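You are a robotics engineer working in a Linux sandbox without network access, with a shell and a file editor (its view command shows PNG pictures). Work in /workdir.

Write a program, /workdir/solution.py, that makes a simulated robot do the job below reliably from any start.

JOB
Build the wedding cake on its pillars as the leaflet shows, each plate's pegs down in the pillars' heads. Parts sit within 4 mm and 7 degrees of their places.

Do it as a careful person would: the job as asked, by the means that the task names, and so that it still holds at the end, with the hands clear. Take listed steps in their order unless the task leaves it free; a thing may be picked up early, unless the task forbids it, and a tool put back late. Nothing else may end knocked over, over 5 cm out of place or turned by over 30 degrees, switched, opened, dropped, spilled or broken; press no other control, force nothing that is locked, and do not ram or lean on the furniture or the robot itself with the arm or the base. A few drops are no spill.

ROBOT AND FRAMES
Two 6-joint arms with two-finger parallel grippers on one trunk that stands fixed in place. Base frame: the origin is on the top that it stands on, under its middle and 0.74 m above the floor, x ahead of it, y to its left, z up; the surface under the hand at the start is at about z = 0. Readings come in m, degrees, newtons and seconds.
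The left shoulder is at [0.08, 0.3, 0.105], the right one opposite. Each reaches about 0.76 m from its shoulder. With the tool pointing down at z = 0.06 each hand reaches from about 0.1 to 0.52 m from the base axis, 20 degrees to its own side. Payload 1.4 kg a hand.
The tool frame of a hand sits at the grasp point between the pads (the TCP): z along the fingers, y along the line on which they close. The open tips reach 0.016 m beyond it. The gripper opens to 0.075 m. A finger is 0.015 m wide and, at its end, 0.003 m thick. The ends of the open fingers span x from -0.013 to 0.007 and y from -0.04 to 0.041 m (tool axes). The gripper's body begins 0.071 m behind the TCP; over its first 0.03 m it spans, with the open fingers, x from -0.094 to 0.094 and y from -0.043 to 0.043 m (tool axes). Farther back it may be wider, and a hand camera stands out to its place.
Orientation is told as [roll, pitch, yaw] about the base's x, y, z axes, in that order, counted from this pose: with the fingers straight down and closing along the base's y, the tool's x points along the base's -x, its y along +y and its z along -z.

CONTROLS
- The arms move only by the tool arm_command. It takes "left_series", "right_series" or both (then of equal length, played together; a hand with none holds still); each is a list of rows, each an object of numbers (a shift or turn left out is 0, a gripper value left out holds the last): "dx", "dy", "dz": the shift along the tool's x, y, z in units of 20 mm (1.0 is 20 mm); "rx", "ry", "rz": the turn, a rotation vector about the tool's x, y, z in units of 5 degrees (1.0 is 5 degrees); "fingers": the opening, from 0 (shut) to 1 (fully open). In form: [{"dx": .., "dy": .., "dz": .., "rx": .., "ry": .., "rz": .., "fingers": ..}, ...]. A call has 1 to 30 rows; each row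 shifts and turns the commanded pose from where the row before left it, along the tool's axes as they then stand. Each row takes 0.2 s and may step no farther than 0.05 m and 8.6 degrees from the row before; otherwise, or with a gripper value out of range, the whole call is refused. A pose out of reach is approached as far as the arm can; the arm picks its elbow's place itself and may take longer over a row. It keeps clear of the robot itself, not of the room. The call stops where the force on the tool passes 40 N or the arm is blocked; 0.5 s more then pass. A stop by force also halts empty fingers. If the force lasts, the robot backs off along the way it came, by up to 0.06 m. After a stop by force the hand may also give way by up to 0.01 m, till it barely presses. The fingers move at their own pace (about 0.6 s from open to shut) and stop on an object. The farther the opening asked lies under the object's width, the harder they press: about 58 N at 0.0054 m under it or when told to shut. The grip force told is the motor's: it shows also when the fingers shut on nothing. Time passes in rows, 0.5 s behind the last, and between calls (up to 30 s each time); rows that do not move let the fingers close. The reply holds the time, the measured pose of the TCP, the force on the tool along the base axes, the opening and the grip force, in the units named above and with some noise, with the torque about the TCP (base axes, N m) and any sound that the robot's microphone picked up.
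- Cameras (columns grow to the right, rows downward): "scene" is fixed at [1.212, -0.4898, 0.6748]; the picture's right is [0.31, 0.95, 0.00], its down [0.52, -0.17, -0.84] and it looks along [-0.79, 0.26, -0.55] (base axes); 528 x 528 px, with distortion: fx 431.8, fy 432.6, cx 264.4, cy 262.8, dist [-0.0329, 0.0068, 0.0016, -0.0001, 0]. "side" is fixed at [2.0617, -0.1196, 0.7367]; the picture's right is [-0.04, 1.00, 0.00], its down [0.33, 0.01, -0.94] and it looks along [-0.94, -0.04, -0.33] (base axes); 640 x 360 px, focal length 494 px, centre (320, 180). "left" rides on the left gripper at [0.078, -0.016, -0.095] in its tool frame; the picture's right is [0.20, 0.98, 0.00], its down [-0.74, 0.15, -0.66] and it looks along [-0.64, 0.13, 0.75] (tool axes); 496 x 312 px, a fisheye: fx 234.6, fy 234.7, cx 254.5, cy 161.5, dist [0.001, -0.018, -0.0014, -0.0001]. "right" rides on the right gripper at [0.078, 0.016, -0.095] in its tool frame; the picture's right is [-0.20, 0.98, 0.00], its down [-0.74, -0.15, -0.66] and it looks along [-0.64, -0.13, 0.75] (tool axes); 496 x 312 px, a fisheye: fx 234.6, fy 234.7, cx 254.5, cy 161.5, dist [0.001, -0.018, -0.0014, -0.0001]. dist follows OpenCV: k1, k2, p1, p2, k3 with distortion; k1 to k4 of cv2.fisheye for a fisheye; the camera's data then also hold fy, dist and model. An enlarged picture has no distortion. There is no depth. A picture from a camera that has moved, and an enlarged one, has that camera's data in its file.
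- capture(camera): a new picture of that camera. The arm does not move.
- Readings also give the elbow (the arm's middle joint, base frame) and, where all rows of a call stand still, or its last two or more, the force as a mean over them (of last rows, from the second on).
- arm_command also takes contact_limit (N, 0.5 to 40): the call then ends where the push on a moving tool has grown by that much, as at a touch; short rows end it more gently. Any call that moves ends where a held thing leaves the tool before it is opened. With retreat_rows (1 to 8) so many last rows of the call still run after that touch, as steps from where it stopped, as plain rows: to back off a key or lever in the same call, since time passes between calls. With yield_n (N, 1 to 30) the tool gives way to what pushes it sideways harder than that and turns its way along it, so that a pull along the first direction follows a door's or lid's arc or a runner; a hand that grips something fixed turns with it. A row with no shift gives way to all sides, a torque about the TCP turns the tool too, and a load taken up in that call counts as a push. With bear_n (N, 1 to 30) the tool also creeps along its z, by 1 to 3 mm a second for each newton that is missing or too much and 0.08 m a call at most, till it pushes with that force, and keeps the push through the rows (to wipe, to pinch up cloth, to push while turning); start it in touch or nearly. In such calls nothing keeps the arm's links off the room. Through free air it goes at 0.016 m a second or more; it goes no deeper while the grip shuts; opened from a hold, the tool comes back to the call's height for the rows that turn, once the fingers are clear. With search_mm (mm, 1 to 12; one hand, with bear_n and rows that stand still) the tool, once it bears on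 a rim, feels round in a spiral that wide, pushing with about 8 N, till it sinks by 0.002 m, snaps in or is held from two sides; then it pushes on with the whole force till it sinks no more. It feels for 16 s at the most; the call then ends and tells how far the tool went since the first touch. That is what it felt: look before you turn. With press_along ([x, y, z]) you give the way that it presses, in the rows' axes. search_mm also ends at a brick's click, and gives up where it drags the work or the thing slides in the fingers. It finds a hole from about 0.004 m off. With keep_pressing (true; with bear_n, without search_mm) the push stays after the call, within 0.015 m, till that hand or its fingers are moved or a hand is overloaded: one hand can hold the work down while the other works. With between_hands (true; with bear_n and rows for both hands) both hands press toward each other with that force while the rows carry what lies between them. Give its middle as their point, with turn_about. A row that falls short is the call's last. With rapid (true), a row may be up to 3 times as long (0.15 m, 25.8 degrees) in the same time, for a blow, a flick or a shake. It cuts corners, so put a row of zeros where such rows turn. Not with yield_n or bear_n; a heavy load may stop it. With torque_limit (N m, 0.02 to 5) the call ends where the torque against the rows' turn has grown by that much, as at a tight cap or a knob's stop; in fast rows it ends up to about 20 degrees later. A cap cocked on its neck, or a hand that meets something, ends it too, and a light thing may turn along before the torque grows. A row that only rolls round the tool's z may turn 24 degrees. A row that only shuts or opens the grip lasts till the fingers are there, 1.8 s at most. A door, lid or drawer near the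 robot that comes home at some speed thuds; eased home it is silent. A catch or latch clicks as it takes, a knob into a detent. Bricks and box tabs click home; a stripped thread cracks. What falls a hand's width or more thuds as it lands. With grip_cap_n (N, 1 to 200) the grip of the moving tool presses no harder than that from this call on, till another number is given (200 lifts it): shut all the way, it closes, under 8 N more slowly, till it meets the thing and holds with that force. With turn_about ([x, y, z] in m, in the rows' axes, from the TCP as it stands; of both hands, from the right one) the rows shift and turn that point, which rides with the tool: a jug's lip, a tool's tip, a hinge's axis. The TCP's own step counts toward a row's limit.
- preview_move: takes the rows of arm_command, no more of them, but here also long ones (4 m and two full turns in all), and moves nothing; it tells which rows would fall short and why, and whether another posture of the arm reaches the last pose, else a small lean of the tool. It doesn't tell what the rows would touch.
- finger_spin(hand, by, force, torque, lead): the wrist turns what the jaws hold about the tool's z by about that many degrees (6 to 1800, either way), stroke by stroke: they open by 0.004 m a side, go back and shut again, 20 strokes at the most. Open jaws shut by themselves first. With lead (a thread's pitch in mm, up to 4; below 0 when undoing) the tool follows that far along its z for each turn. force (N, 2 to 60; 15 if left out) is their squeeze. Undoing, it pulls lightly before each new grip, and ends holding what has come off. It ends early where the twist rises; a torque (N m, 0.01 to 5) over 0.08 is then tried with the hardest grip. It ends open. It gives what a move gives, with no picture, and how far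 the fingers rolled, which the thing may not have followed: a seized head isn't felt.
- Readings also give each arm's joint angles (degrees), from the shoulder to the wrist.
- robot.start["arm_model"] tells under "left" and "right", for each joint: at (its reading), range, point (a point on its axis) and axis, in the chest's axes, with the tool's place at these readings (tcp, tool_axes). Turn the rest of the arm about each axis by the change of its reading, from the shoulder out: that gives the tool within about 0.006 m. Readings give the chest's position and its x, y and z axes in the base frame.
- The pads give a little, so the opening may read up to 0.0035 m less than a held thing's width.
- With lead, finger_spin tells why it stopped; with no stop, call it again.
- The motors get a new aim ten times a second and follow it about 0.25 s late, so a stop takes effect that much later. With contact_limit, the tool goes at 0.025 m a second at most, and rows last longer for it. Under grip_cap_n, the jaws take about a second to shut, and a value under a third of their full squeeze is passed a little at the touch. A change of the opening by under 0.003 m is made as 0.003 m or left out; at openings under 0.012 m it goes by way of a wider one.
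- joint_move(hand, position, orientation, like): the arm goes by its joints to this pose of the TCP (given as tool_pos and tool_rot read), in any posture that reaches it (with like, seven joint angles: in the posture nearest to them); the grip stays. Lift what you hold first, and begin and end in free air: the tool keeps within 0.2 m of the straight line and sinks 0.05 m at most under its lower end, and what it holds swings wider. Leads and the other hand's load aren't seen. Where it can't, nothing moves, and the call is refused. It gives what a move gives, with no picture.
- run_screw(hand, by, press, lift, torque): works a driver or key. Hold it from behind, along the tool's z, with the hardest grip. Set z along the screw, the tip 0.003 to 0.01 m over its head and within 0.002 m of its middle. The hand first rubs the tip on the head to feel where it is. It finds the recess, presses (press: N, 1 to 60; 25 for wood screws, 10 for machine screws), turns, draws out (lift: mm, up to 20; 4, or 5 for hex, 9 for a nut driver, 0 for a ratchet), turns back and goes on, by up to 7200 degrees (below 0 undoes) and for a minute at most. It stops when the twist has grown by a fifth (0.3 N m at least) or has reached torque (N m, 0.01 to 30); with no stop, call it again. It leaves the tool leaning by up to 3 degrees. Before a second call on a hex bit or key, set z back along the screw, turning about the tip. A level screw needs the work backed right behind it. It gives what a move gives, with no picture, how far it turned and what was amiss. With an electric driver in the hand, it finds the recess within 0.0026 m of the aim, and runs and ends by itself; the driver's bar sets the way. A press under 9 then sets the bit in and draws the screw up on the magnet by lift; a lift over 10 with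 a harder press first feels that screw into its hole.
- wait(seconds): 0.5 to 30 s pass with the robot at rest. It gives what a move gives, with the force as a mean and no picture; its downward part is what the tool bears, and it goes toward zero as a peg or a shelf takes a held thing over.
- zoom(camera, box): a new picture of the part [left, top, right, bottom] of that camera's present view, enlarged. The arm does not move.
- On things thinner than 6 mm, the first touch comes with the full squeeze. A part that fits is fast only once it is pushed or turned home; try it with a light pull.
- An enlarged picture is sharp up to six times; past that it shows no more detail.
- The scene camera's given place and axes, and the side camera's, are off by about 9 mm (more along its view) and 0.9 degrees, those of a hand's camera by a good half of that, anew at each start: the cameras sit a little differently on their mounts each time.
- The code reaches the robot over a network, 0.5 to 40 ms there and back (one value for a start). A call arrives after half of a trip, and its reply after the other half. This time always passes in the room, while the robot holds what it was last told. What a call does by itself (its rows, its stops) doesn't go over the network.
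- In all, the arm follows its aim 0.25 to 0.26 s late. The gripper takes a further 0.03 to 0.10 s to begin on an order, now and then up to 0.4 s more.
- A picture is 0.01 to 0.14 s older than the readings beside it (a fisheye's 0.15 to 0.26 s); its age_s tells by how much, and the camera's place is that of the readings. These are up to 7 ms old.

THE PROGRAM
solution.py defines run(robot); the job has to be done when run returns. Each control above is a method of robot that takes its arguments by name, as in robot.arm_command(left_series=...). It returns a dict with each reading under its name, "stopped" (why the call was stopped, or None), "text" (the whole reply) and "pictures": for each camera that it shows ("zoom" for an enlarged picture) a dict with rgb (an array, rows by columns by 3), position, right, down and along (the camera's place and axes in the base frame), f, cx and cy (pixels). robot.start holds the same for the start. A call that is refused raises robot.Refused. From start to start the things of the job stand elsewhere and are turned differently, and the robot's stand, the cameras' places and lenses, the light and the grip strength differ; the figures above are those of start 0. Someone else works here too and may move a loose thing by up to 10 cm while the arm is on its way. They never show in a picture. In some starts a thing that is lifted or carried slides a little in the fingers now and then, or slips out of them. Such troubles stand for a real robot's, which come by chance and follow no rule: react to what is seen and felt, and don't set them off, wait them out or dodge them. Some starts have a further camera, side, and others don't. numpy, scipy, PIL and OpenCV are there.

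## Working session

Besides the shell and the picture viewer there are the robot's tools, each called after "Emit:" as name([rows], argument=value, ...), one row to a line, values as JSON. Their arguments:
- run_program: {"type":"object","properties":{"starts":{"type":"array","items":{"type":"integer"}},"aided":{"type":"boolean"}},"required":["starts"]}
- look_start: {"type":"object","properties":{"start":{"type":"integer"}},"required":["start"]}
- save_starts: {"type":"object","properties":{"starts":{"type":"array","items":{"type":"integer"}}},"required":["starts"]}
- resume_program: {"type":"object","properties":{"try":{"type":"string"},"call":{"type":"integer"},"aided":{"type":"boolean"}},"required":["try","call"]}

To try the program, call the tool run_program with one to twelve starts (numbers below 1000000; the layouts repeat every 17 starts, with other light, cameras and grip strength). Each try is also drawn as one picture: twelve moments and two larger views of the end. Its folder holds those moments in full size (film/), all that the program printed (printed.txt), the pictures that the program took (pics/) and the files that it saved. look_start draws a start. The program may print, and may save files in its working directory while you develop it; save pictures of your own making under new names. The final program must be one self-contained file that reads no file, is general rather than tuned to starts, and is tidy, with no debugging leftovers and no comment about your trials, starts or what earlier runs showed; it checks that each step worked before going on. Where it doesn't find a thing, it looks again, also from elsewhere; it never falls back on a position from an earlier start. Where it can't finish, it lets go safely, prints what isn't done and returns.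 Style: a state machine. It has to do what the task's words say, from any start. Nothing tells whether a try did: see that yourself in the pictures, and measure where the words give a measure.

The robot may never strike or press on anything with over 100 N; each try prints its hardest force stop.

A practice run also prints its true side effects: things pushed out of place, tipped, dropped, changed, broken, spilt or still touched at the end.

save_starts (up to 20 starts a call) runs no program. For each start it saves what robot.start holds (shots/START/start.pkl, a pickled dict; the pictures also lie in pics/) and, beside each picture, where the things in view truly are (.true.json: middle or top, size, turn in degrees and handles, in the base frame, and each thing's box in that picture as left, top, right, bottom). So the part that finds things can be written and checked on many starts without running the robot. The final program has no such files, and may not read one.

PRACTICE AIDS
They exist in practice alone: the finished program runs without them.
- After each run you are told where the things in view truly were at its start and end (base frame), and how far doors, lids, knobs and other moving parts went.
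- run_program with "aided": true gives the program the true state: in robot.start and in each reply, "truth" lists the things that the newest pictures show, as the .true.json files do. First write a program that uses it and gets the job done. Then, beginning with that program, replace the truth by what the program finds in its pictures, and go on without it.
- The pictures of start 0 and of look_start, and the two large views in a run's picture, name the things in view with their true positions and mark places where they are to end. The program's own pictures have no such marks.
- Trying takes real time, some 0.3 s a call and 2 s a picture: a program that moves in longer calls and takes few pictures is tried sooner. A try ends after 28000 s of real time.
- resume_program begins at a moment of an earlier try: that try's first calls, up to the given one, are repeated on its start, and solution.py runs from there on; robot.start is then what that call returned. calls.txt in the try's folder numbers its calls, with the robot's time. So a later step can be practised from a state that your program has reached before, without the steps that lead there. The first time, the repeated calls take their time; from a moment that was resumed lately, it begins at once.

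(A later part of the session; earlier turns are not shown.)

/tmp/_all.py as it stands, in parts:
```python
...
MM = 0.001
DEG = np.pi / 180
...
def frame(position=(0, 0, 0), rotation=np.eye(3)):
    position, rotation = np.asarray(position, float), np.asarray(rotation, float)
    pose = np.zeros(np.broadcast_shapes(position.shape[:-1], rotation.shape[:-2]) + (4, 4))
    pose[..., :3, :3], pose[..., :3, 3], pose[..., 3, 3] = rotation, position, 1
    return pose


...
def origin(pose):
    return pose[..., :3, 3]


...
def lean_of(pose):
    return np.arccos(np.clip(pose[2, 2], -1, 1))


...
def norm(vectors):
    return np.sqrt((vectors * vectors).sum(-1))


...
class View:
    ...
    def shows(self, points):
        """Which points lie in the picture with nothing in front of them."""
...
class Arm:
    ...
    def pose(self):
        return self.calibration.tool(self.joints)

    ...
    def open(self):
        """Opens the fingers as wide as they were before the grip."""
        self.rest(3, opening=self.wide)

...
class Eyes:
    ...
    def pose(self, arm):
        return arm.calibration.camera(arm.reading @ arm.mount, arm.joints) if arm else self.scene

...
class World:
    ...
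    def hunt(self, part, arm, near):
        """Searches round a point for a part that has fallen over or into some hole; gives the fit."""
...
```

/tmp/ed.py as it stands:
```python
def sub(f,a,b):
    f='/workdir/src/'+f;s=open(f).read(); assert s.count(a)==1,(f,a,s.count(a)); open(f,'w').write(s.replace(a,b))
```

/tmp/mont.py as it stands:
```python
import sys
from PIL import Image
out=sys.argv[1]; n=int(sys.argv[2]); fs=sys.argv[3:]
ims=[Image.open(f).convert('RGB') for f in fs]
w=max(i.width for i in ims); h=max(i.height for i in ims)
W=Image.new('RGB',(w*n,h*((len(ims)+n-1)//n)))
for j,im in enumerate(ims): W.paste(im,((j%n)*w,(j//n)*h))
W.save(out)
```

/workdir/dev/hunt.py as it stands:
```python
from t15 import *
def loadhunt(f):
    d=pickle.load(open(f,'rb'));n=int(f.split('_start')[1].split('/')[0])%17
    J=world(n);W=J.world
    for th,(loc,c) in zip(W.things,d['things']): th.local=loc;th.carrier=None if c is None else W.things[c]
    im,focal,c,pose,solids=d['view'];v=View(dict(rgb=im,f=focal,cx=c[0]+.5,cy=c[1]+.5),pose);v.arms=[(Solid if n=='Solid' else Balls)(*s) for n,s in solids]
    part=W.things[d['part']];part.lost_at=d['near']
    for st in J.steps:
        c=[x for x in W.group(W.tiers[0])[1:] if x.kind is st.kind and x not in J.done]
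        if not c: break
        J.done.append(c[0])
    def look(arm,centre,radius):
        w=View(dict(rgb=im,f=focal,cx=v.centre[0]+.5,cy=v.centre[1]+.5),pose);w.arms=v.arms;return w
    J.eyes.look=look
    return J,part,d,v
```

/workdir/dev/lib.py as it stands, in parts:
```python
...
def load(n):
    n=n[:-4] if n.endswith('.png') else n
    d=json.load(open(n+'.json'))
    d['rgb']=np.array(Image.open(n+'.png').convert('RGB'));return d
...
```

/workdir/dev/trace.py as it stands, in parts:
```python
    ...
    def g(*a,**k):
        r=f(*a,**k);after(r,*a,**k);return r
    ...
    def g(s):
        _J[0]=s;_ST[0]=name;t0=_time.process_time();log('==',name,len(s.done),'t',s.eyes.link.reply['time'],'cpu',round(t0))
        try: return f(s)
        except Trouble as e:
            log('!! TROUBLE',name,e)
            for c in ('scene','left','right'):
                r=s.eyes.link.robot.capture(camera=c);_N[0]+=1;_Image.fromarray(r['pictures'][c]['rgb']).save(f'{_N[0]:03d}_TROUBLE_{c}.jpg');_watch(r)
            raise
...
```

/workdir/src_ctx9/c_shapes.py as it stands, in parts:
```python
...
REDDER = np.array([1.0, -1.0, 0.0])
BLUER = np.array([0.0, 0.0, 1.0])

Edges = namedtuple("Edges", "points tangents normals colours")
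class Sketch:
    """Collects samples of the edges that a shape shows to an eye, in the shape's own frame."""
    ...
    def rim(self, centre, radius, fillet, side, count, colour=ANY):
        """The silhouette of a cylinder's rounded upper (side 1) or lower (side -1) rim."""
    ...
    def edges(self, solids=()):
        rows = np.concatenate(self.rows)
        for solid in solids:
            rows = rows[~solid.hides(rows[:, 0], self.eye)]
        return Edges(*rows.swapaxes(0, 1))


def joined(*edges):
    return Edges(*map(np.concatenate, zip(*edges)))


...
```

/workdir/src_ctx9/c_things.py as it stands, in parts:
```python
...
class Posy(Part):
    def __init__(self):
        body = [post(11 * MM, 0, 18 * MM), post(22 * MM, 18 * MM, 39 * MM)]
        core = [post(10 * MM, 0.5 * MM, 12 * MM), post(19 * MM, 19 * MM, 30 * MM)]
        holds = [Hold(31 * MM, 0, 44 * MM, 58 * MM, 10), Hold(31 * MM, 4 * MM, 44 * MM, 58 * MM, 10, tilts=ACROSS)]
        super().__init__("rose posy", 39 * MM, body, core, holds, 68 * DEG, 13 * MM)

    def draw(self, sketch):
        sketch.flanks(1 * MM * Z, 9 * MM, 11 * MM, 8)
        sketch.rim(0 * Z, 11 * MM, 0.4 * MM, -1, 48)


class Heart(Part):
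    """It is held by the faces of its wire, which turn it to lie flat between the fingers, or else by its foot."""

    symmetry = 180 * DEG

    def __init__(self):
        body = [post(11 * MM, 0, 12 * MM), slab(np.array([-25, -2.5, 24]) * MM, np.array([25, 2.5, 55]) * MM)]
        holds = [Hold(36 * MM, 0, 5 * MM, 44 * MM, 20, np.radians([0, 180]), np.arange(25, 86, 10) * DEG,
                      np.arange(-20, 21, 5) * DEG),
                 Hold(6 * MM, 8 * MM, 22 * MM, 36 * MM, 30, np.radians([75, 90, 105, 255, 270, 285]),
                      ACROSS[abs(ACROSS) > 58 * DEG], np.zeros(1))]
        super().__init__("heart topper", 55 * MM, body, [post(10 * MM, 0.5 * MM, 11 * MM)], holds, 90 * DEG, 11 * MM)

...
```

```bash
cd /workdir/runs; python3 /tmp/mont.py /tmp/m.png 4 018_start36/04[27]_HUNT*.jpg 018_start45/04[27]_HUNT*.jpg 018_start44/04[28]_HUNT*.jpg 018_start43/0{37,43}_HUNT*.jpg; python3 -c "
from PIL import Image; print(Image.open('/tmp/m.png').size)"
```

```text
(1984, 992)
```

View /tmp/m.png

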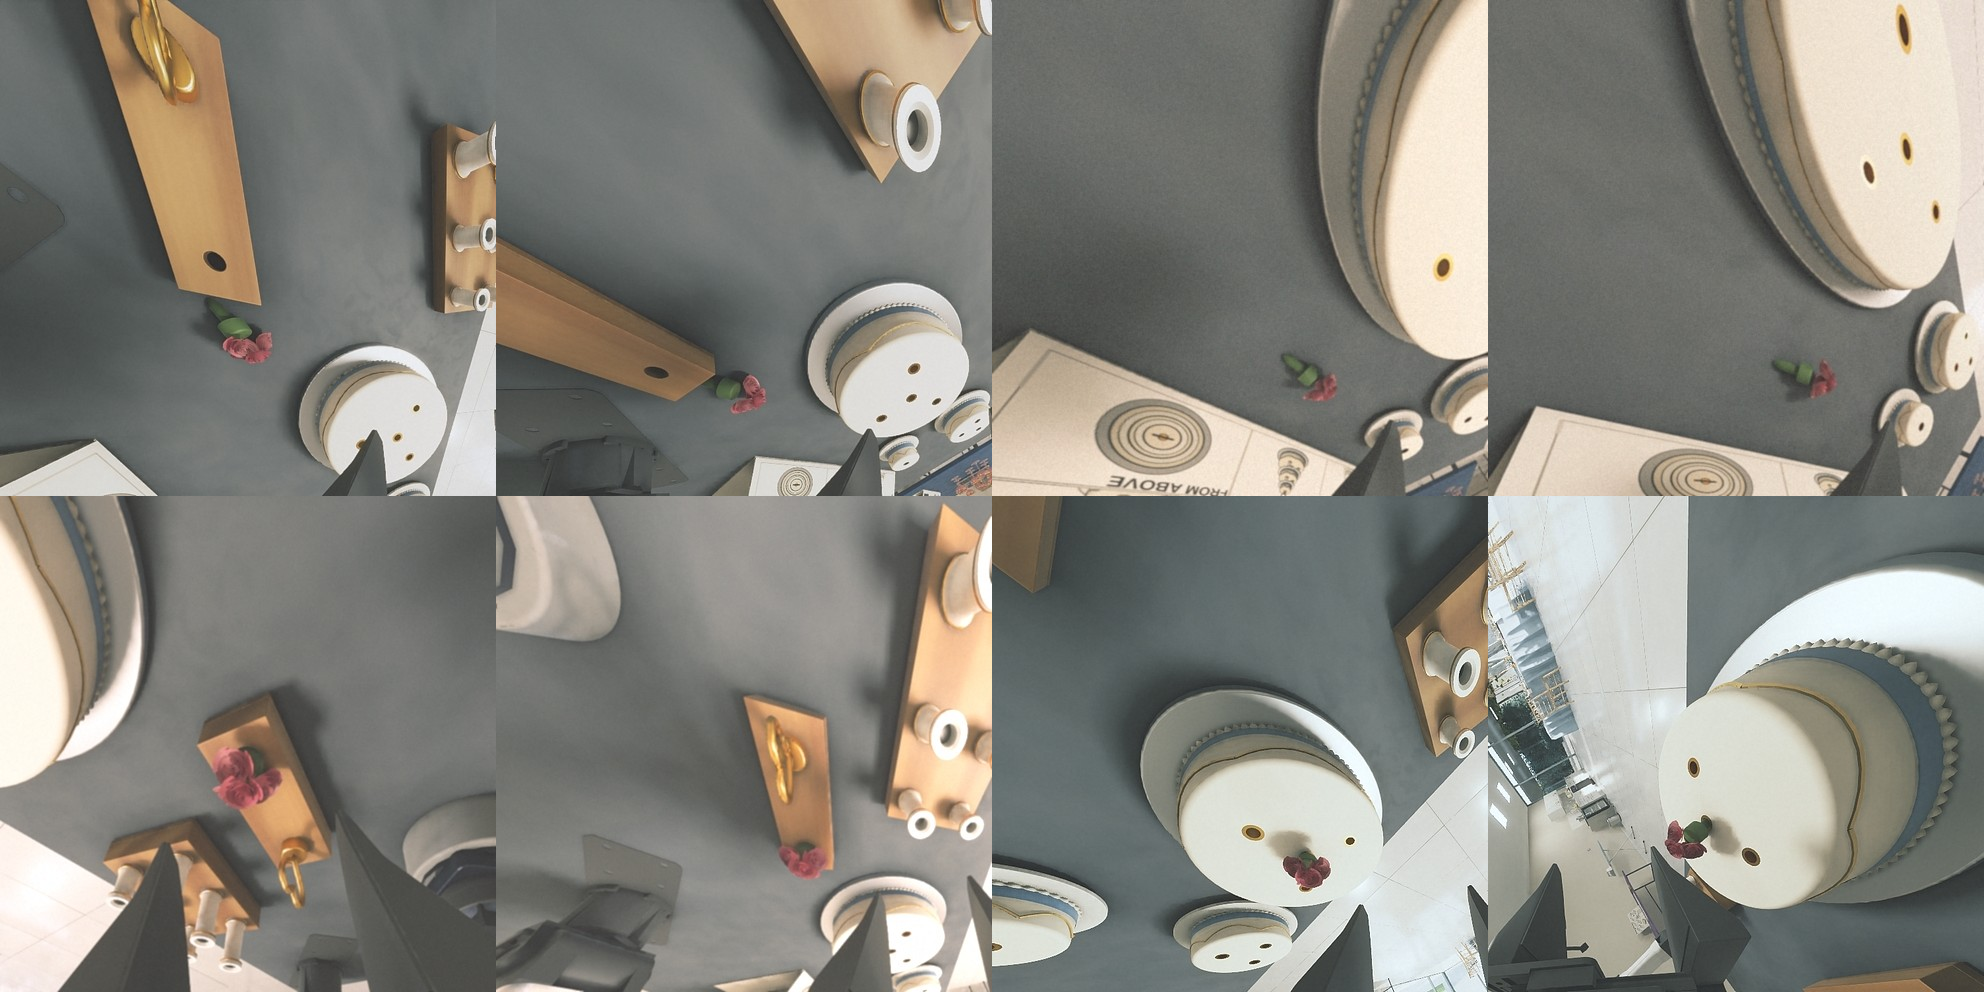

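```bash
cd /workdir/runs; for r in 018_start36 018_start44 018_start45; do echo == $r; grep -A40 -m1 "== seek" $r/log.txt | grep -v -E "play|route" | cut -c1-170 | head -24; done; grep -E "TROUBLE|hunt merit 0.[5-9]" 018_start44/log.txt | cut -c1-150 | head -20;  grep -E "TROUBLE|hunt merit 0.[5-9]" 018_start45/log.txt | cut -c1-150 | head -20
```

```text
== 018_start36
== seek 0 t 190.6 cpu 67
    042_HUNT_right [ 0.259 -0.175  0.017] [([0.186, -0.192, 0.016], -76.0, 64)]
   043_seek_rose_posy_right s=0.40 n=10 sh=0.77 [ 328.2 -236.7   75. ] yaw -136.3 lean 67.03  TRUE [137. -39.  62.] yaw -76.0 tilt 64 
   044_seek_rose_posy_right s=0.42 n=12 sh=1.00 [ 357.1 -151.4   73.9] yaw -105.5 lean 66.97  TRUE [164.  43.  61.] yaw -76.0 tilt 64 
   045_seek_rose_posy_right s=0.44 n=9 sh=0.53 [321.8 -76.3  44.6] yaw -54.5 lean 62.22  TRUE [130. 111.  33.] yaw -76.0 tilt 64 
   046_seek_rose_posy_right s=0.41 n=17 sh=0.45 [318.2 -76.5  29.8] yaw -60.6 lean 68.69  TRUE [125. 112.  17.] yaw -76.0 tilt 64 
    hunt merit 0.18 [318.2 -76.5  29.8] yaw -60.6 lean 68.69
    047_HUNT_right [ 0.259 -0.175  0.017] [([0.186, -0.192, 0.016], -76.0, 64)]
   048_seek_rose_posy_right s=0.00 n=1 sh=1.00 [342.4 -92.3  71.7] yaw -150.0 lean 68.00  TRUE [152. 107.  59.] yaw -76.0 tilt 64 
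   049_seek_rose_posy_right s=0.00 n=0 sh=0.00 [ 358.4 -140.3   71.7] yaw -150.0 lean 68.00  TRUE [168.  59.  59.] yaw -76.0 tilt 64 
   050_seek_rose_posy_right s=0.00 n=0 sh=0.00 [ 298.4 -104.3   30.7] yaw -150.0 lean 68.00  TRUE [108.  95.  18.] yaw -76.0 tilt 64 
   051_seek_rose_posy_right s=0.00 n=0 sh=0.00 [ 298.4 -204.3   71.7] yaw -150.0 lean 68.00  TRUE [108.  -5.  59.] yaw -76.0 tilt 64 
    hunt merit 0.0 [342.4 -92.3  71.7] yaw -150.0 lean 68.00
    052_HUNT_left [ 0.259 -0.175  0.017] [([0.186, -0.192, 0.016], -76.0, 64)]
   053_seek_rose_posy_left s=0.00 n=0 sh=0.00 [ 352.3 -154.6   82.2] yaw -150.0 lean 68.00  TRUE [162.  44.  69.] yaw -76.0 tilt 64 
   054_seek_rose_posy_left s=0.00 n=0 sh=0.00 [ 316.3 -190.6   82.2] yaw -150.0 lean 68.00  TRUE [126.   8.  69.] yaw -76.0 tilt 64 
   055_seek_rose_posy_left s=0.00 n=0 sh=0.00 [ 372.3 -230.6   82.2] yaw -150.0 lean 68.00  TRUE [182. -32.  69.] yaw -76.0 tilt 64 
   056_seek_rose_posy_left s=0.25 n=8 sh=0.20 [323.8 -64.6  24.2] yaw -148.1 lean 66.71  TRUE [134. 134.  12.] yaw -76.0 tilt 64 
    hunt merit 0.05 [323.8 -64.6  24.2] yaw -148.1 lean 66.71
    057_HUNT_left [ 0.259 -0.175  0.017] [([0.186, -0.192, 0.016], -76.0, 64)]
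   058_seek_rose_posy_left s=0.25 n=12 sh=1.00 [ 151.2 -163.3   37. ] yaw 133.7 lean 67.27  TRUE [-29.  34.  24.] yaw -76.0 tilt 64 
   059_seek_rose_posy_left s=0.56 n=16 sh=1.00 [ 344.3 -189.3   80.3] yaw 136.0 lean 60.43  TRUE [163.   8.  68.] yaw -76.0 tilt 64 
   060_seek_rose_posy_left s=0.00 n=0 sh=0.00 [ 162.1 -197.4   -0. ] yaw 120.0 lean 68.00  TRUE [-17.  -2. -13.] yaw -76.0 tilt 64 
   061_seek_rose_posy_left s=0.00 n=0 sh=0.00 [ 161.3 -139.5   31. ] yaw 105.0 lean 68.00  TRUE [-17.  54.  18.] yaw -76.0 tilt 64 
== 018_start44
== seek 0 t 192.0 cpu 71
    042_HUNT_right [ 0.194 -0.102  0.039] []
   043_seek_rose_posy_right s=0.45 n=29 sh=0.59 [ 200.6 -100.7   32.7] yaw 120.5 lean 12.33  TRUE [  6. -20.   1.] yaw -60.0 tilt 0 
   044_seek_rose_posy_right s=0.00 n=0 sh=0.00 [168.9 -38.3  36.3] yaw 15.0 lean 68.00  TRUE [-22.  33.  -0.] yaw -60.0 tilt 0 
   045_seek_rose_posy_right s=0.60 n=10 sh=0.91 [152.4 -49.9  32.6] yaw 29.0 lean 68.04  TRUE [-37.  22.  -4.] yaw -60.0 tilt 0 
   046_seek_rose_posy_right s=0.33 n=3 sh=0.33 [ 315.2 -116.1   34.8] yaw -29.8 lean 68.26  TRUE [118. -44.  -2.] yaw -60.0 tilt 0 
   047_seek_rose_posy_right s=0.00 n=0 sh=0.00 [240.9   5.7  21.3] yaw -15.0 lean 68.00  TRUE [ 46.  77. -15.] yaw -60.0 tilt 0 
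    hunt merit 0.32 [ 200.6 -100.7   32.7] yaw 120.5 lean 12.33
    048_HUNT_right [ 0.194 -0.102  0.039] []
   049_seek_rose_posy_right s=0.71 n=14 sh=0.42 [203.  -98.   36.4] yaw 120.8 lean 0.93  TRUE [ 10. -19.   5.] yaw -60.0 tilt 0 
   050_seek_rose_posy_right s=0.27 n=70 sh=1.00 [310.  -85.8  17.9] yaw 138.5 lean 79.20  TRUE [123.  -1. -20.] yaw -60.0 tilt 0 
   051_seek_rose_posy_right s=0.31 n=16 sh=0.44 [165.4 -80.8  32.4] yaw 173.8 lean 66.11  TRUE [-27.   6.  -4.] yaw -60.0 tilt 0 
   052_seek_rose_posy_right s=0.45 n=49 sh=0.71 [241.    3.7  46.4] yaw 6.5 lean 70.04  TRUE [49. 75.  9.] yaw -60.0 tilt 0 
   053_seek_rose_posy_right s=0.23 n=22 sh=0.33 [ 307.  -109.4   13.8] yaw 135.1 lean 71.82  TRUE [120. -25. -24.] yaw -60.0 tilt 0 
    hunt merit 0.45 [241.    3.7  46.4] yaw 6.5 lean 70.04
    054_HUNT_left [ 0.194 -0.102  0.039] []
   055_seek_rose_posy_left s=0.68 n=19 sh=0.46 [ 198.5 -103.    33.7] yaw 120.8 lean 0.47  TRUE [  5. -24.   2.] yaw -60.0 tilt 0 
   056_seek_rose_posy_left s=0.00 n=0 sh=0.00 [ 265.7 -225.     3.6] yaw 180.0 lean 68.00  TRUE [  73. -138.  -33.] yaw -60.0 tilt 0 
   057_seek_rose_posy_left s=0.00 n=0 sh=0.00 [ 261.7 -209.    13.6] yaw 180.0 lean 68.00  TRUE [  69. -122.  -23.] yaw -60.0 tilt 0 
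   058_seek_rose_posy_left s=0.29 n=17 sh=1.00 [170.2 -76.7  41.6] yaw 169.9 lean 68.91  TRUE [-21.  10.   5.] yaw -60.0 tilt 0 
   059_seek_rose_posy_left s=0.00 n=0 sh=0.00 [ 187.3 -121.5   35.1] yaw 179.5 lean 67.84  TRUE [ -6. -35.  -2.] yaw -60.0 tilt 0 
    hunt merit 0.32 [ 198.5 -103.    33.7] yaw 120.8 lean 0.47
    060_HUNT_left [ 0.194 -0.102  0.039] []
   061_seek_rose_posy_left s=0.92 n=39 sh=0.62 [ 193.9 -100.7   30.8] yaw 120.9 lean 0.91  TRUE [  1. -22.  -1.] yaw -60.0 tilt 0 
== 018_start45
== seek 0 t 208.0 cpu 76
    042_HUNT_right [ 0.34  -0.346  0.009] [([0.333, -0.353, 0.016], -131.0, 64)]
   043_seek_rose_posy_right s=0.00 n=0 sh=0.00 [ 452.7 -451.5    9.8] yaw -135.0 lean 68.00  TRUE [114. -93.  -3.] yaw -131.0 tilt 64 
   044_seek_rose_posy_right s=0.00 n=0 sh=0.00 [ 309.2 -437.6   -0.2] yaw -165.0 lean 68.00  TRUE [-26. -77. -13.] yaw -131.0 tilt 64 
   045_seek_rose_posy_right s=0.00 n=0 sh=0.00 [ 345.2 -461.6   -0.2] yaw -165.0 lean 68.00  TRUE [  10. -101.  -13.] yaw -131.0 tilt 64 
   046_seek_rose_posy_right s=0.00 n=0 sh=0.00 [ 297.2 -429.6   -0.2] yaw -165.0 lean 68.00  TRUE [-38. -69. -13.] yaw -131.0 tilt 64 
    hunt merit 0.0 [ 452.7 -451.5    9.8] yaw -135.0 lean 68.00
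    047_HUNT_right [ 0.34  -0.346  0.009] [([0.333, -0.353, 0.016], -131.0, 64)]
   048_seek_rose_posy_right s=0.50 n=4 sh=0.44 [ 456.7 -215.6   10.6] yaw -91.1 lean 67.93  TRUE [116. 138.  -2.] yaw -131.0 tilt 64 
   049_seek_rose_posy_right s=0.17 n=6 sh=0.75 [ 430.1 -228.1   33.6] yaw -90.0 lean 67.89  TRUE [ 89. 125.  21.] yaw -131.0 tilt 64 
   050_seek_rose_posy_right s=0.29 n=7 sh=0.88 [ 446.2 -224.2   17.6] yaw -89.9 lean 67.89  TRUE [105. 129.   5.] yaw -131.0 tilt 64 
   051_seek_rose_posy_right s=0.50 n=2 sh=0.22 [ 464.8 -219.7   -0.7] yaw -90.1 lean 68.47  TRUE [124. 133. -14.] yaw -131.0 tilt 64 
    hunt merit 0.0 [ 456.7 -215.6   10.6] yaw -91.1 lean 67.93
    052_HUNT_left [ 0.34  -0.346  0.009] [([0.333, -0.353, 0.016], -131.0, 64)]
   053_seek_rose_posy_left s=0.00 n=0 sh=0.00 [ 293.8 -432.1   16.4] yaw 180.0 lean 68.00  TRUE [-39. -71.   4.] yaw -131.0 tilt 64 
   054_seek_rose_posy_left s=0.00 n=0 sh=0.00 [ 325.8 -452.1   16.4] yaw 180.0 lean 68.00  TRUE [ -7. -91.   4.] yaw -131.0 tilt 64 
   055_seek_rose_posy_left s=0.00 n=0 sh=0.00 [ 229.8 -392.1   16.4] yaw 180.0 lean 68.00  TRUE [-103.  -31.    4.] yaw -131.0 tilt 64 
   056_seek_rose_posy_left s=0.00 n=0 sh=0.00 [ 353.8 -468.1   16.4] yaw 180.0 lean 68.00  TRUE [  21. -107.    4.] yaw -131.0 tilt 64 
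    hunt merit 0.0 [ 293.8 -432.1   16.4] yaw 180.0 lean 68.00
    057_HUNT_left [ 0.34  -0.346  0.009] [([0.333, -0.353, 0.016], -131.0, 64)]
   058_seek_rose_posy_left s=0.36 n=69 sh=1.00 [ 249.5 -429.1   27.5] yaw -80.2 lean 75.13  TRUE [-92. -78.  14.] yaw -131.0 tilt 64 
   059_seek_rose_posy_left s=0.40 n=70 sh=1.00 [ 259.1 -465.5    2.4] yaw -79.2 lean 72.40  TRUE [ -82. -114.  -11.] yaw -131.0 tilt 64 
   060_seek_rose_posy_left s=0.46 n=37 sh=0.97 [ 313.4 -342.5    9.5] yaw -105.1 lean 69.46  TRUE [-27.  13.  -4.] yaw -131.0 tilt 64 
   061_seek_rose_posy_left s=0.45 n=20 sh=0.57 [ 464.8 -428.5   26.2] yaw -172.5 lean 44.28  TRUE [130. -70.  16.] yaw -131.0 tilt 64 
!! TROUBLE seat injected drop
    hunt merit 0.9 [ 193.9 -100.7   30.8] yaw 120.9 lean 0.91
!! TROUBLE pick the fingers did not close on the rose posy
!! TROUBLE pick the rose posy is not where it was
    hunt merit 0.92 [ 193.7 -100.6   31.1] yaw 120.9 lean 1.31
!! TROUBLE pick the fingers did not close on the rose posy
    hunt merit 0.92 [191.9 -99.4  30.7] yaw 120.9 lean 1.49
!! TROUBLE pick the fingers did not close on the rose posy
    hunt merit 0.9 [ 190.6 -100.2   29.8] yaw 120.9 lean 2.33
!! TROUBLE pick the rose posy is not to be seen in the fingers
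!! TROUBLE seat the rose posy is not to be seen in the fingers
!! TROUBLE seat the rose posy is not to be seen in the fingers
!! TROUBLE seat the rose posy is not to be seen in the fingers
!! TROUBLE seek the right arm stopped: stopped in row 21 (right hand): the arm was blocked (forearm on something outside); the commanded pose is now t
!! TROUBLE seek the right arm stopped: stopped in row 21 (right hand): the force on the tool passed its limit at 40 N (the readings are from after the
!! TROUBLE seat injected set down
    hunt merit 0.51 [ 239.5 -426.     5.8] yaw -78.3 lean 64.23
!! TROUBLE seek the right arm stopped: stopped in row 19 (right hand): the force on the tool passed its limit at 46 N (the readings are from after the
!! TROUBLE seek the right arm stopped: stopped in row 17 (right hand): the force on the tool passed its limit at 40 N (the readings are from after the
    hunt merit 0.51 [ 245.8 -429.    37.8] yaw -57.0 lean 58.44
!! TROUBLE seek the right arm stopped: stopped in row 19 (right hand): the force on the tool passed its limit at 40 N (the readings are from after the
!! TROUBLE seek the right arm stopped: stopped in row 18 (right hand): the force on the tool passed its limit at 54 N (the readings are from after the
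    hunt merit 0.57 [ 240.7 -422.6    2.4] yaw -67.0 lean 35.41
!! TROUBLE pick no grip on the rose posy can be reached
!! TROUBLE pick no grip on the rose posy can be reached
!! TROUBLE pick no grip on the rose posy can be reached
!! TROUBLE pick no grip on the rose posy can be reached
!! TROUBLE pick no grip on the rose posy can be reached
!! TROUBLE pick no grip on the rose posy can be reached
```

```bash
cd /workdir/runs; grep -n -B14 -m2 "did not close" 018_start44/log.txt | cut -c1-230; grep -n -E "play6 0" 01[79]_start*/log.txt | awk '{for(i=1;i<=NF;i++) if($i=="w") print $(i+1)}' | awk '$1>0.03{print $1}' | sort -n | tr '\n' ' '
```

```text
194-      play1  right t 246.8 p [ 206.6 -107.4  110.6] read-cmd [-1.3  0.6 -0.8] [-0.17 -0.06 -0.38] F [-0.3, 1.0, -1.3] T [0.02, 0.0, -0.04] w 0.058 0.0 
195-      play1  right t 247.5 p [ 207.8 -107.3  111.8] read-cmd [-0.5  1.3 -0. ] [-0.01 -0.18 -0.04] F [-1.4, -0.7, -0.9] T [-0.03, -0.03, -0.05] w 0.058 0.0 
196-      play1  right t 248.2 p [ 207.5 -107.3  112.1] read-cmd [-0.   1.9  0.9] [ 0.07 -0.36  0.23] F [2.4, 2.1, 1.7] T [0.01, -0.03, -0.02] w 0.058 0.1 
197-      play1  right t 248.9 p [ 207.5 -107.3  112. ] read-cmd [-0.   1.9  0.8] [ 0.07 -0.36  0.23] F [0.4, 1.4, 0.6] T [0.0, -0.02, -0.03] w 0.058 0.0 
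198-   063_pick_rose_posy_right s=0.59 n=34 sh=0.71 [ 204.5 -105.2   41.5] yaw 120.7 lean 7.55 d [-1.7  3.1 -0.6] [ 4.26  4.96 -0.08] TRUE [ 12. -27.  10.] yaw -60.0 tilt 0 
199-      play3  right t 250.6 p [ 207.6 -108.9  102.5] read-cmd [-0.3  0.2  1.1] [-0.15 -0.06  0.04] F [-0.4, 0.8, 1.6] T [-0.05, -0.02, -0.08] w 0.058 0.2 
200-      play1  right t 251.3 p [ 207.2 -107.5  101.3] read-cmd [-1.1 -0.   0.1] [-0.06 -0.02 -0.09] F [1.2, 1.5, 2.0] T [-0.03, 0.05, 0.01] w 0.058 0.0 
201-      play3  right t 252.5 p [ 208.8 -107.6   84.4] read-cmd [-0.2 -0.4  0.3] [-0.09  0.03 -0.03] F [0.0, 1.4, 1.5] T [-0.06, 0.06, -0.03] w 0.058 0.0 
202-      play1  right t 253.2 p [ 208.1 -107.    84.6] read-cmd [-0.1 -0.2  0.7] [-0.11  0.07  0.12] F [-0.7, -1.5, 0.8] T [-0.03, 0.03, -0.01] w 0.058 0.0 
203-      play2  right t 254.1 p [ 207.7 -103.3   74.1] read-cmd [-0.4  3.8  2.5] [1.13 0.21 0.03] F [2.3, 2.2, 3.9] T [-0.03, 0.11, 0.04] w 0.0582 0.0 
204-      play1  right t 254.9 p [ 208.2 -103.8   73.9] read-cmd [-0.   6.9  3.9] [ 2.06  0.05 -0.22] F [0.9, 2.4, 3.3] T [-0.01, 0.15, -0.03] w 0.0582 1.0 
205-      play1  right t 255.6 p [ 208.7 -104.2   73.8] read-cmd [0.7 9.5 5.2] [ 2.85 -0.04  0.13] F [-0.7, 4.0, 3.4] T [0.12, 0.01, -0.11] w 0.0582 0.6 
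206-      play1  right t 256.3 p [ 207.8 -104.8   73.6] read-cmd [ 0.6 11.8  6.3] [ 3.32 -0.11  0.02] F [1.3, 2.2, 3.9] T [0.06, 0.14, -0.03] w 0.0582 1.3 
207-      play6 0 right t 259.7 p [ 202.3 -101.5   74.1] read-cmd [-4.9 15.1  6.8] [4.19 1.71 0.42] F [0.7, 2.2, 4.9] T [0.11, 0.26, 0.02] w 0.0375 12.1 
208:!! TROUBLE pick the fingers did not close on the rose posy
--
288-      play4  right t 338.9 p [187.5 -93.6 102.5] read-cmd [-0.8  0.4  0.6] [0.06 0.12 0.09] F [1.6, 2.3, 1.6] T [-0.03, 0.05, 0.04] w 0.0575 0.1 
289-      play1  right t 339.8 p [187.6 -92.5 101.3] read-cmd [-0.8  0.9 -0.2] [ 0.04  0.13 -0.11] F [-1.6, -3.5, -2.2] T [0.1, -0.04, -0.06] w 0.0575 0.1 
290-      play1  right t 340.5 p [187.7 -92.2 102.2] read-cmd [-0.7  1.6  0.1] [ 0.07  0.11 -0.2 ] F [1.1, 0.4, -1.6] T [0.02, -0.03, 0.03] w 0.0575 0.0 
291-      play1  right t 341.3 p [187.6 -92.7 102.6] read-cmd [-0.8  1.8  0.7] [ 0.22  0.08 -0.21] F [1.7, 1.1, 0.3] T [0.02, -0.03, 0.04] w 0.0575 0.1 
292-      play1  right t 342.0 p [187.6 -92.7 102.6] read-cmd [-0.8  1.8  0.7] [ 0.22  0.08 -0.21] F [1.0, 1.6, -0.3] T [0.02, -0.04, -0.01] w 0.0575 0.0 
293-   092_pick_rose_posy_right s=0.60 n=40 sh=0.62 [191.4 -91.6  35.3] yaw 121.0 lean 8.74 d [2.8 0.6 2.3] [-9.83  0.02 -0.3 ] TRUE [ -2. -11.   4.] yaw -52.0 tilt 0 
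294-      play5  right t 344.2 p [189.9 -87.   95.7] read-cmd [-1.3  1.9  0.5] [ 0.1  -0.02  0.2 ] F [0.1, -3.4, -2.8] T [0.09, -0.03, 0.05] w 0.0575 0.1 
295-      play3  right t 345.3 p [190.5 -88.3  78.3] read-cmd [-1.3  0.7  0.8] [-0.06  0.02  0.16] F [-0.6, 0.5, 1.7] T [-0.02, -0.01, 0.02] w 0.0575 0.0 
296-      play1  right t 346.1 p [190.9 -87.2  77.5] read-cmd [-0.8  0.6  0.3] [-0.25  0.1   0.23] F [-0.9, -2.5, 0.1] T [-0.03, 0.03, 0.04] w 0.0575 0.0 
297-      play2  right t 347.0 p [190.9 -86.3  67.3] read-cmd [-0.3  1.2  1.6] [ 0.16 -0.27 -0.1 ] F [1.2, 0.0, 1.8] T [-0.04, 0.0, 0.01] w 0.0575 0.3 
298-      play1  right t 347.8 p [191.8 -86.9  67. ] read-cmd [1.  1.3 2.5] [ 0.11 -0.49 -0.05] F [-0.7, -0.3, 2.4] T [-0.01, 0.0, -0.01] w 0.0575 0.0 
299-      play1  right t 348.5 p [191.1 -86.9  66.3] read-cmd [1.5 1.4 2.7] [ 0.2  -0.85  0.06] F [1.9, 1.4, 1.0] T [-0.07, -0.02, 0.02] w 0.0575 0.1 
300-      play1  right t 349.2 p [191.2 -86.6  65.9] read-cmd [2.2 1.8 2.5] [ 0.2  -1.11  0.03] F [-0.4, -2.3, -0.5] T [0.02, -0.06, 0.06] w 0.0575 0.9 
301-      play6 0 right t 352.4 p [195.1 -88.3  67. ] read-cmd [6.1 0.1 3.6] [-0.41 -2.19 -0.31] F [2.1, -0.8, 2.2] T [-0.09, -0.08, 0.05] w 0.0377 6.5 
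302:!! TROUBLE pick the fingers did not close on the rose posy
0.0421 0.0423 0.0424 0.0424 0.0424 0.0424 0.0424 0.0424 0.0425 0.0425 0.0426 0.0426 0.0426 0.0429 0.0429 0.043 0.043 0.043 0.0431 0.0432 0.0432 0.0433 0.0433 0.0435 
```

```bash
cd /workdir; cat dev/lib.py | head -30; python3 - <<'E'
exec(open('/tmp/ed.py').read())
sub('c_shapes.py','BLUER = np.array([0.0, 0.0, 1.0])\n','GREENER = np.array([-0.5, 1.0, -0.5])\nBLUER = np.array([0.0, 0.0, 1.0])\n')
sub('c_things.py','holds, 68 * DEG, 13 * MM)','holds, 64 * DEG, 16 * MM)')
sub('c_things.py','holds, 90 * DEG, 11 * MM)','holds, 102 * DEG, 9 * MM)')
sub('c_things.py','''        sketch.rim(0 * Z, 11 * MM, 0.4 * MM, -1, 48)

''','''        sketch.rim(0 * Z, 11 * MM, 0.4 * MM, -1, 48)

    def outline(self, eye):
        """The green stem and, roughly, the red roses."""
        sketch = Sketch(eye)
        sketch.rim(37 * MM * Z, 20 * MM, 9 * MM, 1, 40, -REDDER)
        sketch.rim(19 * MM * Z, 20 * MM, 9 * MM, -1, 40, -REDDER)
        stem = self.edges(eye)
        return joined(sketch.edges(self.core[:1]), stem._replace(colours=stem.colours - 2 * GREENER))

''')
E
cd dev; cat > t36.py <<'E'
from hunt import *
import glob,sys
def run(f):
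    d=pickle.load(open(f,'rb'));T=[t for t in d['truth'] if t['tilt']>3 or 'pillar' not in t['name']]
    if not T: return
    t=T[0];c=np.array(t['centre'])
    if np.abs(c-d['near'])[:2].max()>.11: return
    J,part,d,v=loadhunt(f);W=J.world;R=[];m=W.measure
    def mm(*a,**k):
        r=m(*a,**k);R.append((origin(a[4]@frame(part.kind.middle)),r[1]));return r
    W.measure=mm
    F=W.hunt(part,J.arms[0],d['near']);F=F[1] if len(F)==2 else F
    e=origin(F.pose@frame(part.kind.middle))-c
    print(f[14:],t['name'][:5],'tilt',t['tilt'],'vis',v.shows(c[None]+.01*Z),'coarse',[int(norm(x-c)*1e3) for x,_ in R],'merit',[round(g.merit,2) for _,g in R],'err',(e*1e3).round(),'lean',np.degrees(lean_of(F.pose)).round(),flush=True)
for r in sys.argv[1:]:
    for f in sorted(glob.glob(f'/workdir/runs/{r}/*HUNT*.pkl'))[:24]: run(f)
E
python3 t36.py 018_start36 018_start43 018_start44 018_start45
```

```text
import glob,json,pickle,sys
from PIL import Image
_src=''.join(open(f).read() for f in sorted(glob.glob('/workdir/src/[a-z]_*.py')))
open('/tmp/_all.py','w').write(_src)
exec(compile(_src,'/tmp/_all.py','exec'))
np.set_printoptions(precision=4,suppress=True,linewidth=200)
def start(s): return pickle.load(open(f'/workdir/shots/{s}/start.pkl','rb'))
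def truth(s):
    d={}
    for f in sorted(glob.glob(f'/workdir/shots/{s}/pics/000_*.true.json')):
        for t in json.load(open(f))['things']: d[(t['name'],tuple(np.round(t['centre'],3)))]=t
    o={}
    for t in d.values(): o.setdefault(t['name'],[]).append(t)
    return o
def load(n):
    n=n[:-4] if n.endswith('.png') else n
    d=json.load(open(n+'.json'))
    d['rgb']=np.array(Image.open(n+'.png').convert('RGB'));return d
def mont(out,n,ims):
    ims=[Image.open(f).convert('RGB') if isinstance(f,str) else Image.fromarray(f) for f in ims]
    w=max(i.width for i in ims); h=max(i.height for i in ims)
    W=Image.new('RGB',(w*n,h*((len(ims)+n-1)//n)))
    for j,im in enumerate(ims): W.paste(im,((j%n)*w,(j//n)*h))
    W.save(out)
import os
_d=os.getcwd();os.chdir('/tmp');exec(open('/workdir/dev/devhooks.py').read());os.chdir(_d)
def lview(n):
    d=load(n);v=View(d,np.array(d['pose']) if 'pose' in d else stated_pose(d));v.d=d;return v
018_start36/042_HUNT_right.pkl rose  tilt 64 vis [ True] coarse [8] merit [np.float64(0.94)] err [-6.  6.  1.] lean 64.0
018_start36/047_HUNT_right.pkl rose  tilt 64 vis [ True] coarse [62, 62, 88, 75] merit [0.0, np.float64(0.15), np.float64(0.3), np.float64(0.15)] err [-49.  72.  30.] lean 76.0
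018_start36/052_HUNT_left.pkl rose  tilt 64 vis [ True] coarse [8] merit [np.float64(0.86)] err [-5.  5.  0.] lean 64.0
018_start36/057_HUNT_left.pkl rose  tilt 64 vis [ True] coarse [9, 14, 20, 10] merit [np.float64(0.28), np.float64(0.49), np.float64(0.49), 0.0] err [-11.  23.   6.] lean 65.0
018_start36/062_HUNT_scene.pkl rose  tilt 64 vis [ True] coarse [16, 11, 30, 57] merit [0.0, 0.0, np.float64(0.48), 0.0] err [-16. -24.   2.] lean 70.0
018_start36/096_HUNT_right.pkl rose  tilt 64 vis [ True] coarse [8] merit [np.float64(0.93)] err [-7.  6.  1.] lean 64.0
018_start36/101_HUNT_right.pkl rose  tilt 64 vis [ True] coarse [8] merit [np.float64(0.84)] err [-5.  4. -2.] lean 62.0
018_start36/106_HUNT_left.pkl rose  tilt 64 vis [ True] coarse [8] merit [np.float64(0.89)] err [-6.  4. -0.] lean 64.0
018_start36/111_HUNT_left.pkl rose  tilt 64 vis [ True] coarse [11, 16, 18, 37] merit [np.float64(0.25), np.float64(0.56), np.float64(0.43), 0.0] err [-27.  12.  11.] lean 63.0
018_start36/116_HUNT_scene.pkl rose  tilt 64 vis [ True] coarse [16, 11, 30, 57] merit [0.0, 0.0, np.float64(0.48), 0.0] err [-16. -24.   2.] lean 66.0
018_start36/150_HUNT_right.pkl rose  tilt 64 vis [ True] coarse [8] merit [np.float64(0.91)] err [-6.  6.  1.] lean 64.0
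018_start36/155_HUNT_right.pkl rose  tilt 64 vis [ True] coarse [5, 46, 59, 11] merit [np.float64(0.2), np.float64(0.26), np.float64(0.49), np.float64(0.65)] err [-4.  8.  1.] lean 66.0
018_start36/160_HUNT_left.pkl rose  tilt 64 vis [ True] coarse [8] merit [np.float64(0.93)] err [-5.  5.  0.] lean 64.0
018_start36/165_HUNT_left.pkl rose  tilt 64 vis [ True] coarse [9, 14, 19, 10] merit [np.float64(0.25), np.float64(0.68), np.float64(0.6), 0.0] err [-23.  15.  13.] lean 57.0
018_start43/037_HUNT_right.pkl rose  tilt 14 vis [ True] coarse [11, 12] merit [np.float64(0.38), np.float64(0.7)] err [-19.  20.  -8.] lean 70.0
018_start43/043_HUNT_right.pkl rose  tilt 14 vis [ True] coarse [11, 73, 129, 155, 165] merit [np.float64(0.62), 0.0, np.float64(0.29), np.float64(0.23), np.float64(0.15)] err [ 3. -3. -6.] lean 11.0
018_start43/177_HUNT_scene.pkl heart tilt 102 vis [ True] coarse [73, 46, 109, 63] merit [np.float64(0.15), np.float64(0.19), np.float64(0.14), np.float64(0.16)] err [-38. -41.  30.] lean 109.0
018_start43/213_HUNT_right.pkl heart tilt 102 vis [ True] coarse [1, 15, 143, 9] merit [np.float64(0.65), np.float64(0.37), np.float64(0.17), np.float64(0.64)] err [ 0. -3. -2.] lean 102.0
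018_start43/218_HUNT_right.pkl heart tilt 102 vis [ True] coarse [3, 94, 60, 15] merit [np.float64(0.64), np.float64(0.44), np.float64(0.3), np.float64(0.38)] err [ 1.  1. -7.] lean 104.0
018_start43/223_HUNT_left.pkl heart tilt 102 vis [ True] coarse [4, 98, 6] merit [np.float64(0.68), np.float64(0.31), np.float64(0.73)] err [-1. -1.  3.] lean 103.0
018_start44/042_HUNT_right.pkl rose  tilt 0 vis [ True] coarse [20, 39, 23, 28, 47] merit [np.float64(0.3), np.float64(0.62), np.float64(0.48), np.float64(0.38), np.float64(0.25)] err [  8. -33.  12.] lean 58.0
018_start44/048_HUNT_right.pkl rose  tilt 0 vis [ True] coarse [20, 11, 12, 61, 32] merit [np.float64(0.22), np.float64(0.15), np.float64(0.2), np.float64(0.15), 0.0] err [ -2. -24.  -2.] lean 2.0
018_start44/054_HUNT_left.pkl rose  tilt 0 vis [ True] coarse [20, 78, 39, 51, 67] merit [np.float64(0.6), 0.0, 0.0, 0.0, 0.0] err [  6. -23.   3.] lean 22.0
018_start44/060_HUNT_left.pkl rose  tilt 0 vis [ True] coarse [20] merit [np.float64(0.88)] err [  1. -21.   0.] lean 0.0
018_start44/071_HUNT_right.pkl rose  tilt 0 vis [ True] coarse [20, 39, 28, 50, 21] merit [np.float64(0.32), np.float64(0.3), np.float64(0.15), np.float64(0.35), 0.0] err [ 34.   8. -25.] lean 59.0
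018_start44/077_HUNT_right.pkl rose  tilt 0 vis [ True] coarse [20, 13, 15, 17, 91] merit [np.float64(0.32), 0.0, np.float64(0.2), np.float64(0.55), np.float64(0.39)] err [ 5.  9. 17.] lean 50.0
018_start44/083_HUNT_left.pkl rose  tilt 0 vis [ True] coarse [20, 39, 51, 67, 78] merit [np.float64(0.4), 0.0, 0.0, 0.0, 0.0] err [  3. -22.   2.] lean 6.0
018_start44/089_HUNT_left.pkl rose  tilt 0 vis [ True] coarse [20] merit [np.float64(0.82)] err [  1. -21.   1.] lean 2.0
018_start44/096_HUNT_right.pkl rose  tilt 0 vis [ True] coarse [22, 27, 37, 37, 24] merit [np.float64(0.22), 0.0, np.float64(0.22), np.float64(0.62), np.float64(0.38)] err [ 11. -32.  14.] lean 52.0
018_start44/102_HUNT_right.pkl rose  tilt 0 vis [ True] coarse [22, 64, 57, 54, 66] merit [np.float64(0.23), np.float64(0.42), np.float64(0.33), np.float64(0.46), np.float64(0.14)] err [ 50.   2. -23.] lean 60.0
018_start44/108_HUNT_left.pkl rose  tilt 0 vis [ True] coarse [22, 37, 52, 68, 80] merit [np.float64(0.45), 0.0, 0.0, 0.0, 0.0] err [  3. -24.   1.] lean 8.0
018_start44/114_HUNT_left.pkl rose  tilt 0 vis [ True] coarse [22] merit [np.float64(0.88)] err [  1. -21.  -0.] lean 3.0
018_start44/121_HUNT_right.pkl rose  tilt 0 vis [ True] coarse [22, 54, 37, 31, 55] merit [0.0, np.float64(0.42), np.float64(0.44), np.float64(0.2), np.float64(0.15)] err [  3. -43.   3.] lean 87.0
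018_start44/127_HUNT_right.pkl rose  tilt 0 vis [ True] coarse [22, 57, 66, 48, 63] merit [np.float64(0.25), np.float64(0.26), np.float64(0.45), np.float64(0.32), np.float64(0.47)] err [ 39.  15. -34.] lean 66.0
018_start44/133_HUNT_left.pkl rose  tilt 0 vis [ True] coarse [22, 36, 52, 72, 49] merit [np.float64(0.57), 0.0, 0.0, 0.0, np.float64(0.28)] err [ -2. -26.  -2.] lean 15.0
018_start44/139_HUNT_left.pkl rose  tilt 0 vis [ True] coarse [22] merit [np.float64(0.9)] err [  1. -20.   1.] lean 2.0
018_start44/165_HUNT_right.pkl rose  tilt 65 vis [ True] coarse [29, 46, 3, 16] merit [np.float64(0.08), np.float64(0.37), np.float64(0.43), np.float64(0.65)] err [10. 13.  1.] lean 59.0
018_start44/170_HUNT_right.pkl rose  tilt 65 vis [ True] coarse [25, 36, 47, 17] merit [np.float64(0.35), np.float64(0.61), np.float64(0.51), np.float64(0.23)] err [-25. -27.  -1.] lean 69.0
018_start44/175_HUNT_left.pkl rose  tilt 65 vis [ True] coarse [36, 36, 46, 47] merit [0.0, 0.0, 0.0, 0.0] err [ 14. -34.   7.] lean 64.0
018_start44/180_HUNT_left.pkl rose  tilt 65 vis [ True] coarse [39, 39, 27, 50] merit [0.0, 0.0, 0.0, 0.0] err [ 14. -38.   7.] lean 64.0
018_start44/185_HUNT_scene.pkl rose  tilt 65 vis [ True] coarse [17, 9, 23, 19] merit [0.0, 0.0, 0.0, 0.0] err [-10. -22.   7.] lean 64.0
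018_start45/042_HUNT_right.pkl rose  tilt 64 vis [ True] coarse [12] merit [np.float64(0.87)] err [-2. 10. -1.] lean 64.0
018_start45/047_HUNT_right.pkl rose  tilt 64 vis [ True] coarse [12] merit [np.float64(0.97)] err [-4. 10. -0.] lean 67.0
018_start45/052_HUNT_left.pkl rose  tilt 64 vis [ True] coarse [11] merit [np.float64(0.86)] err [-1.  8. -3.] lean 60.0
018_start45/057_HUNT_left.pkl rose  tilt 64 vis [ True] coarse [8] merit [np.float64(0.79)] err [ 0.  7. -0.] lean 46.0
018_start45/062_HUNT_scene.pkl rose  tilt 64 vis [ True] coarse [14, 13, 3, 15] merit [0.0, 0.0, 0.0, 0.0] err [-16.   5.   6.] lean 64.0
018_start45/108_HUNT_right.pkl rose  tilt 64 vis [ True] coarse [12] merit [np.float64(0.85)] err [-5. 10.  1.] lean 62.0
018_start45/113_HUNT_right.pkl rose  tilt 64 vis [ True] coarse [8, 15, 30, 28] merit [np.float64(0.61), np.float64(0.61), np.float64(0.56), np.float64(0.53)] err [ 6.  3. -6.] lean 56.0
018_start45/118_HUNT_left.pkl rose  tilt 64 vis [ True] coarse [11] merit [np.float64(0.77)] err [-1.  8. -2.] lean 59.0
018_start45/123_HUNT_left.pkl rose  tilt 64 vis [ True] coarse [7] merit [np.float64(0.86)] err [-1.  9.  1.] lean 47.0
```

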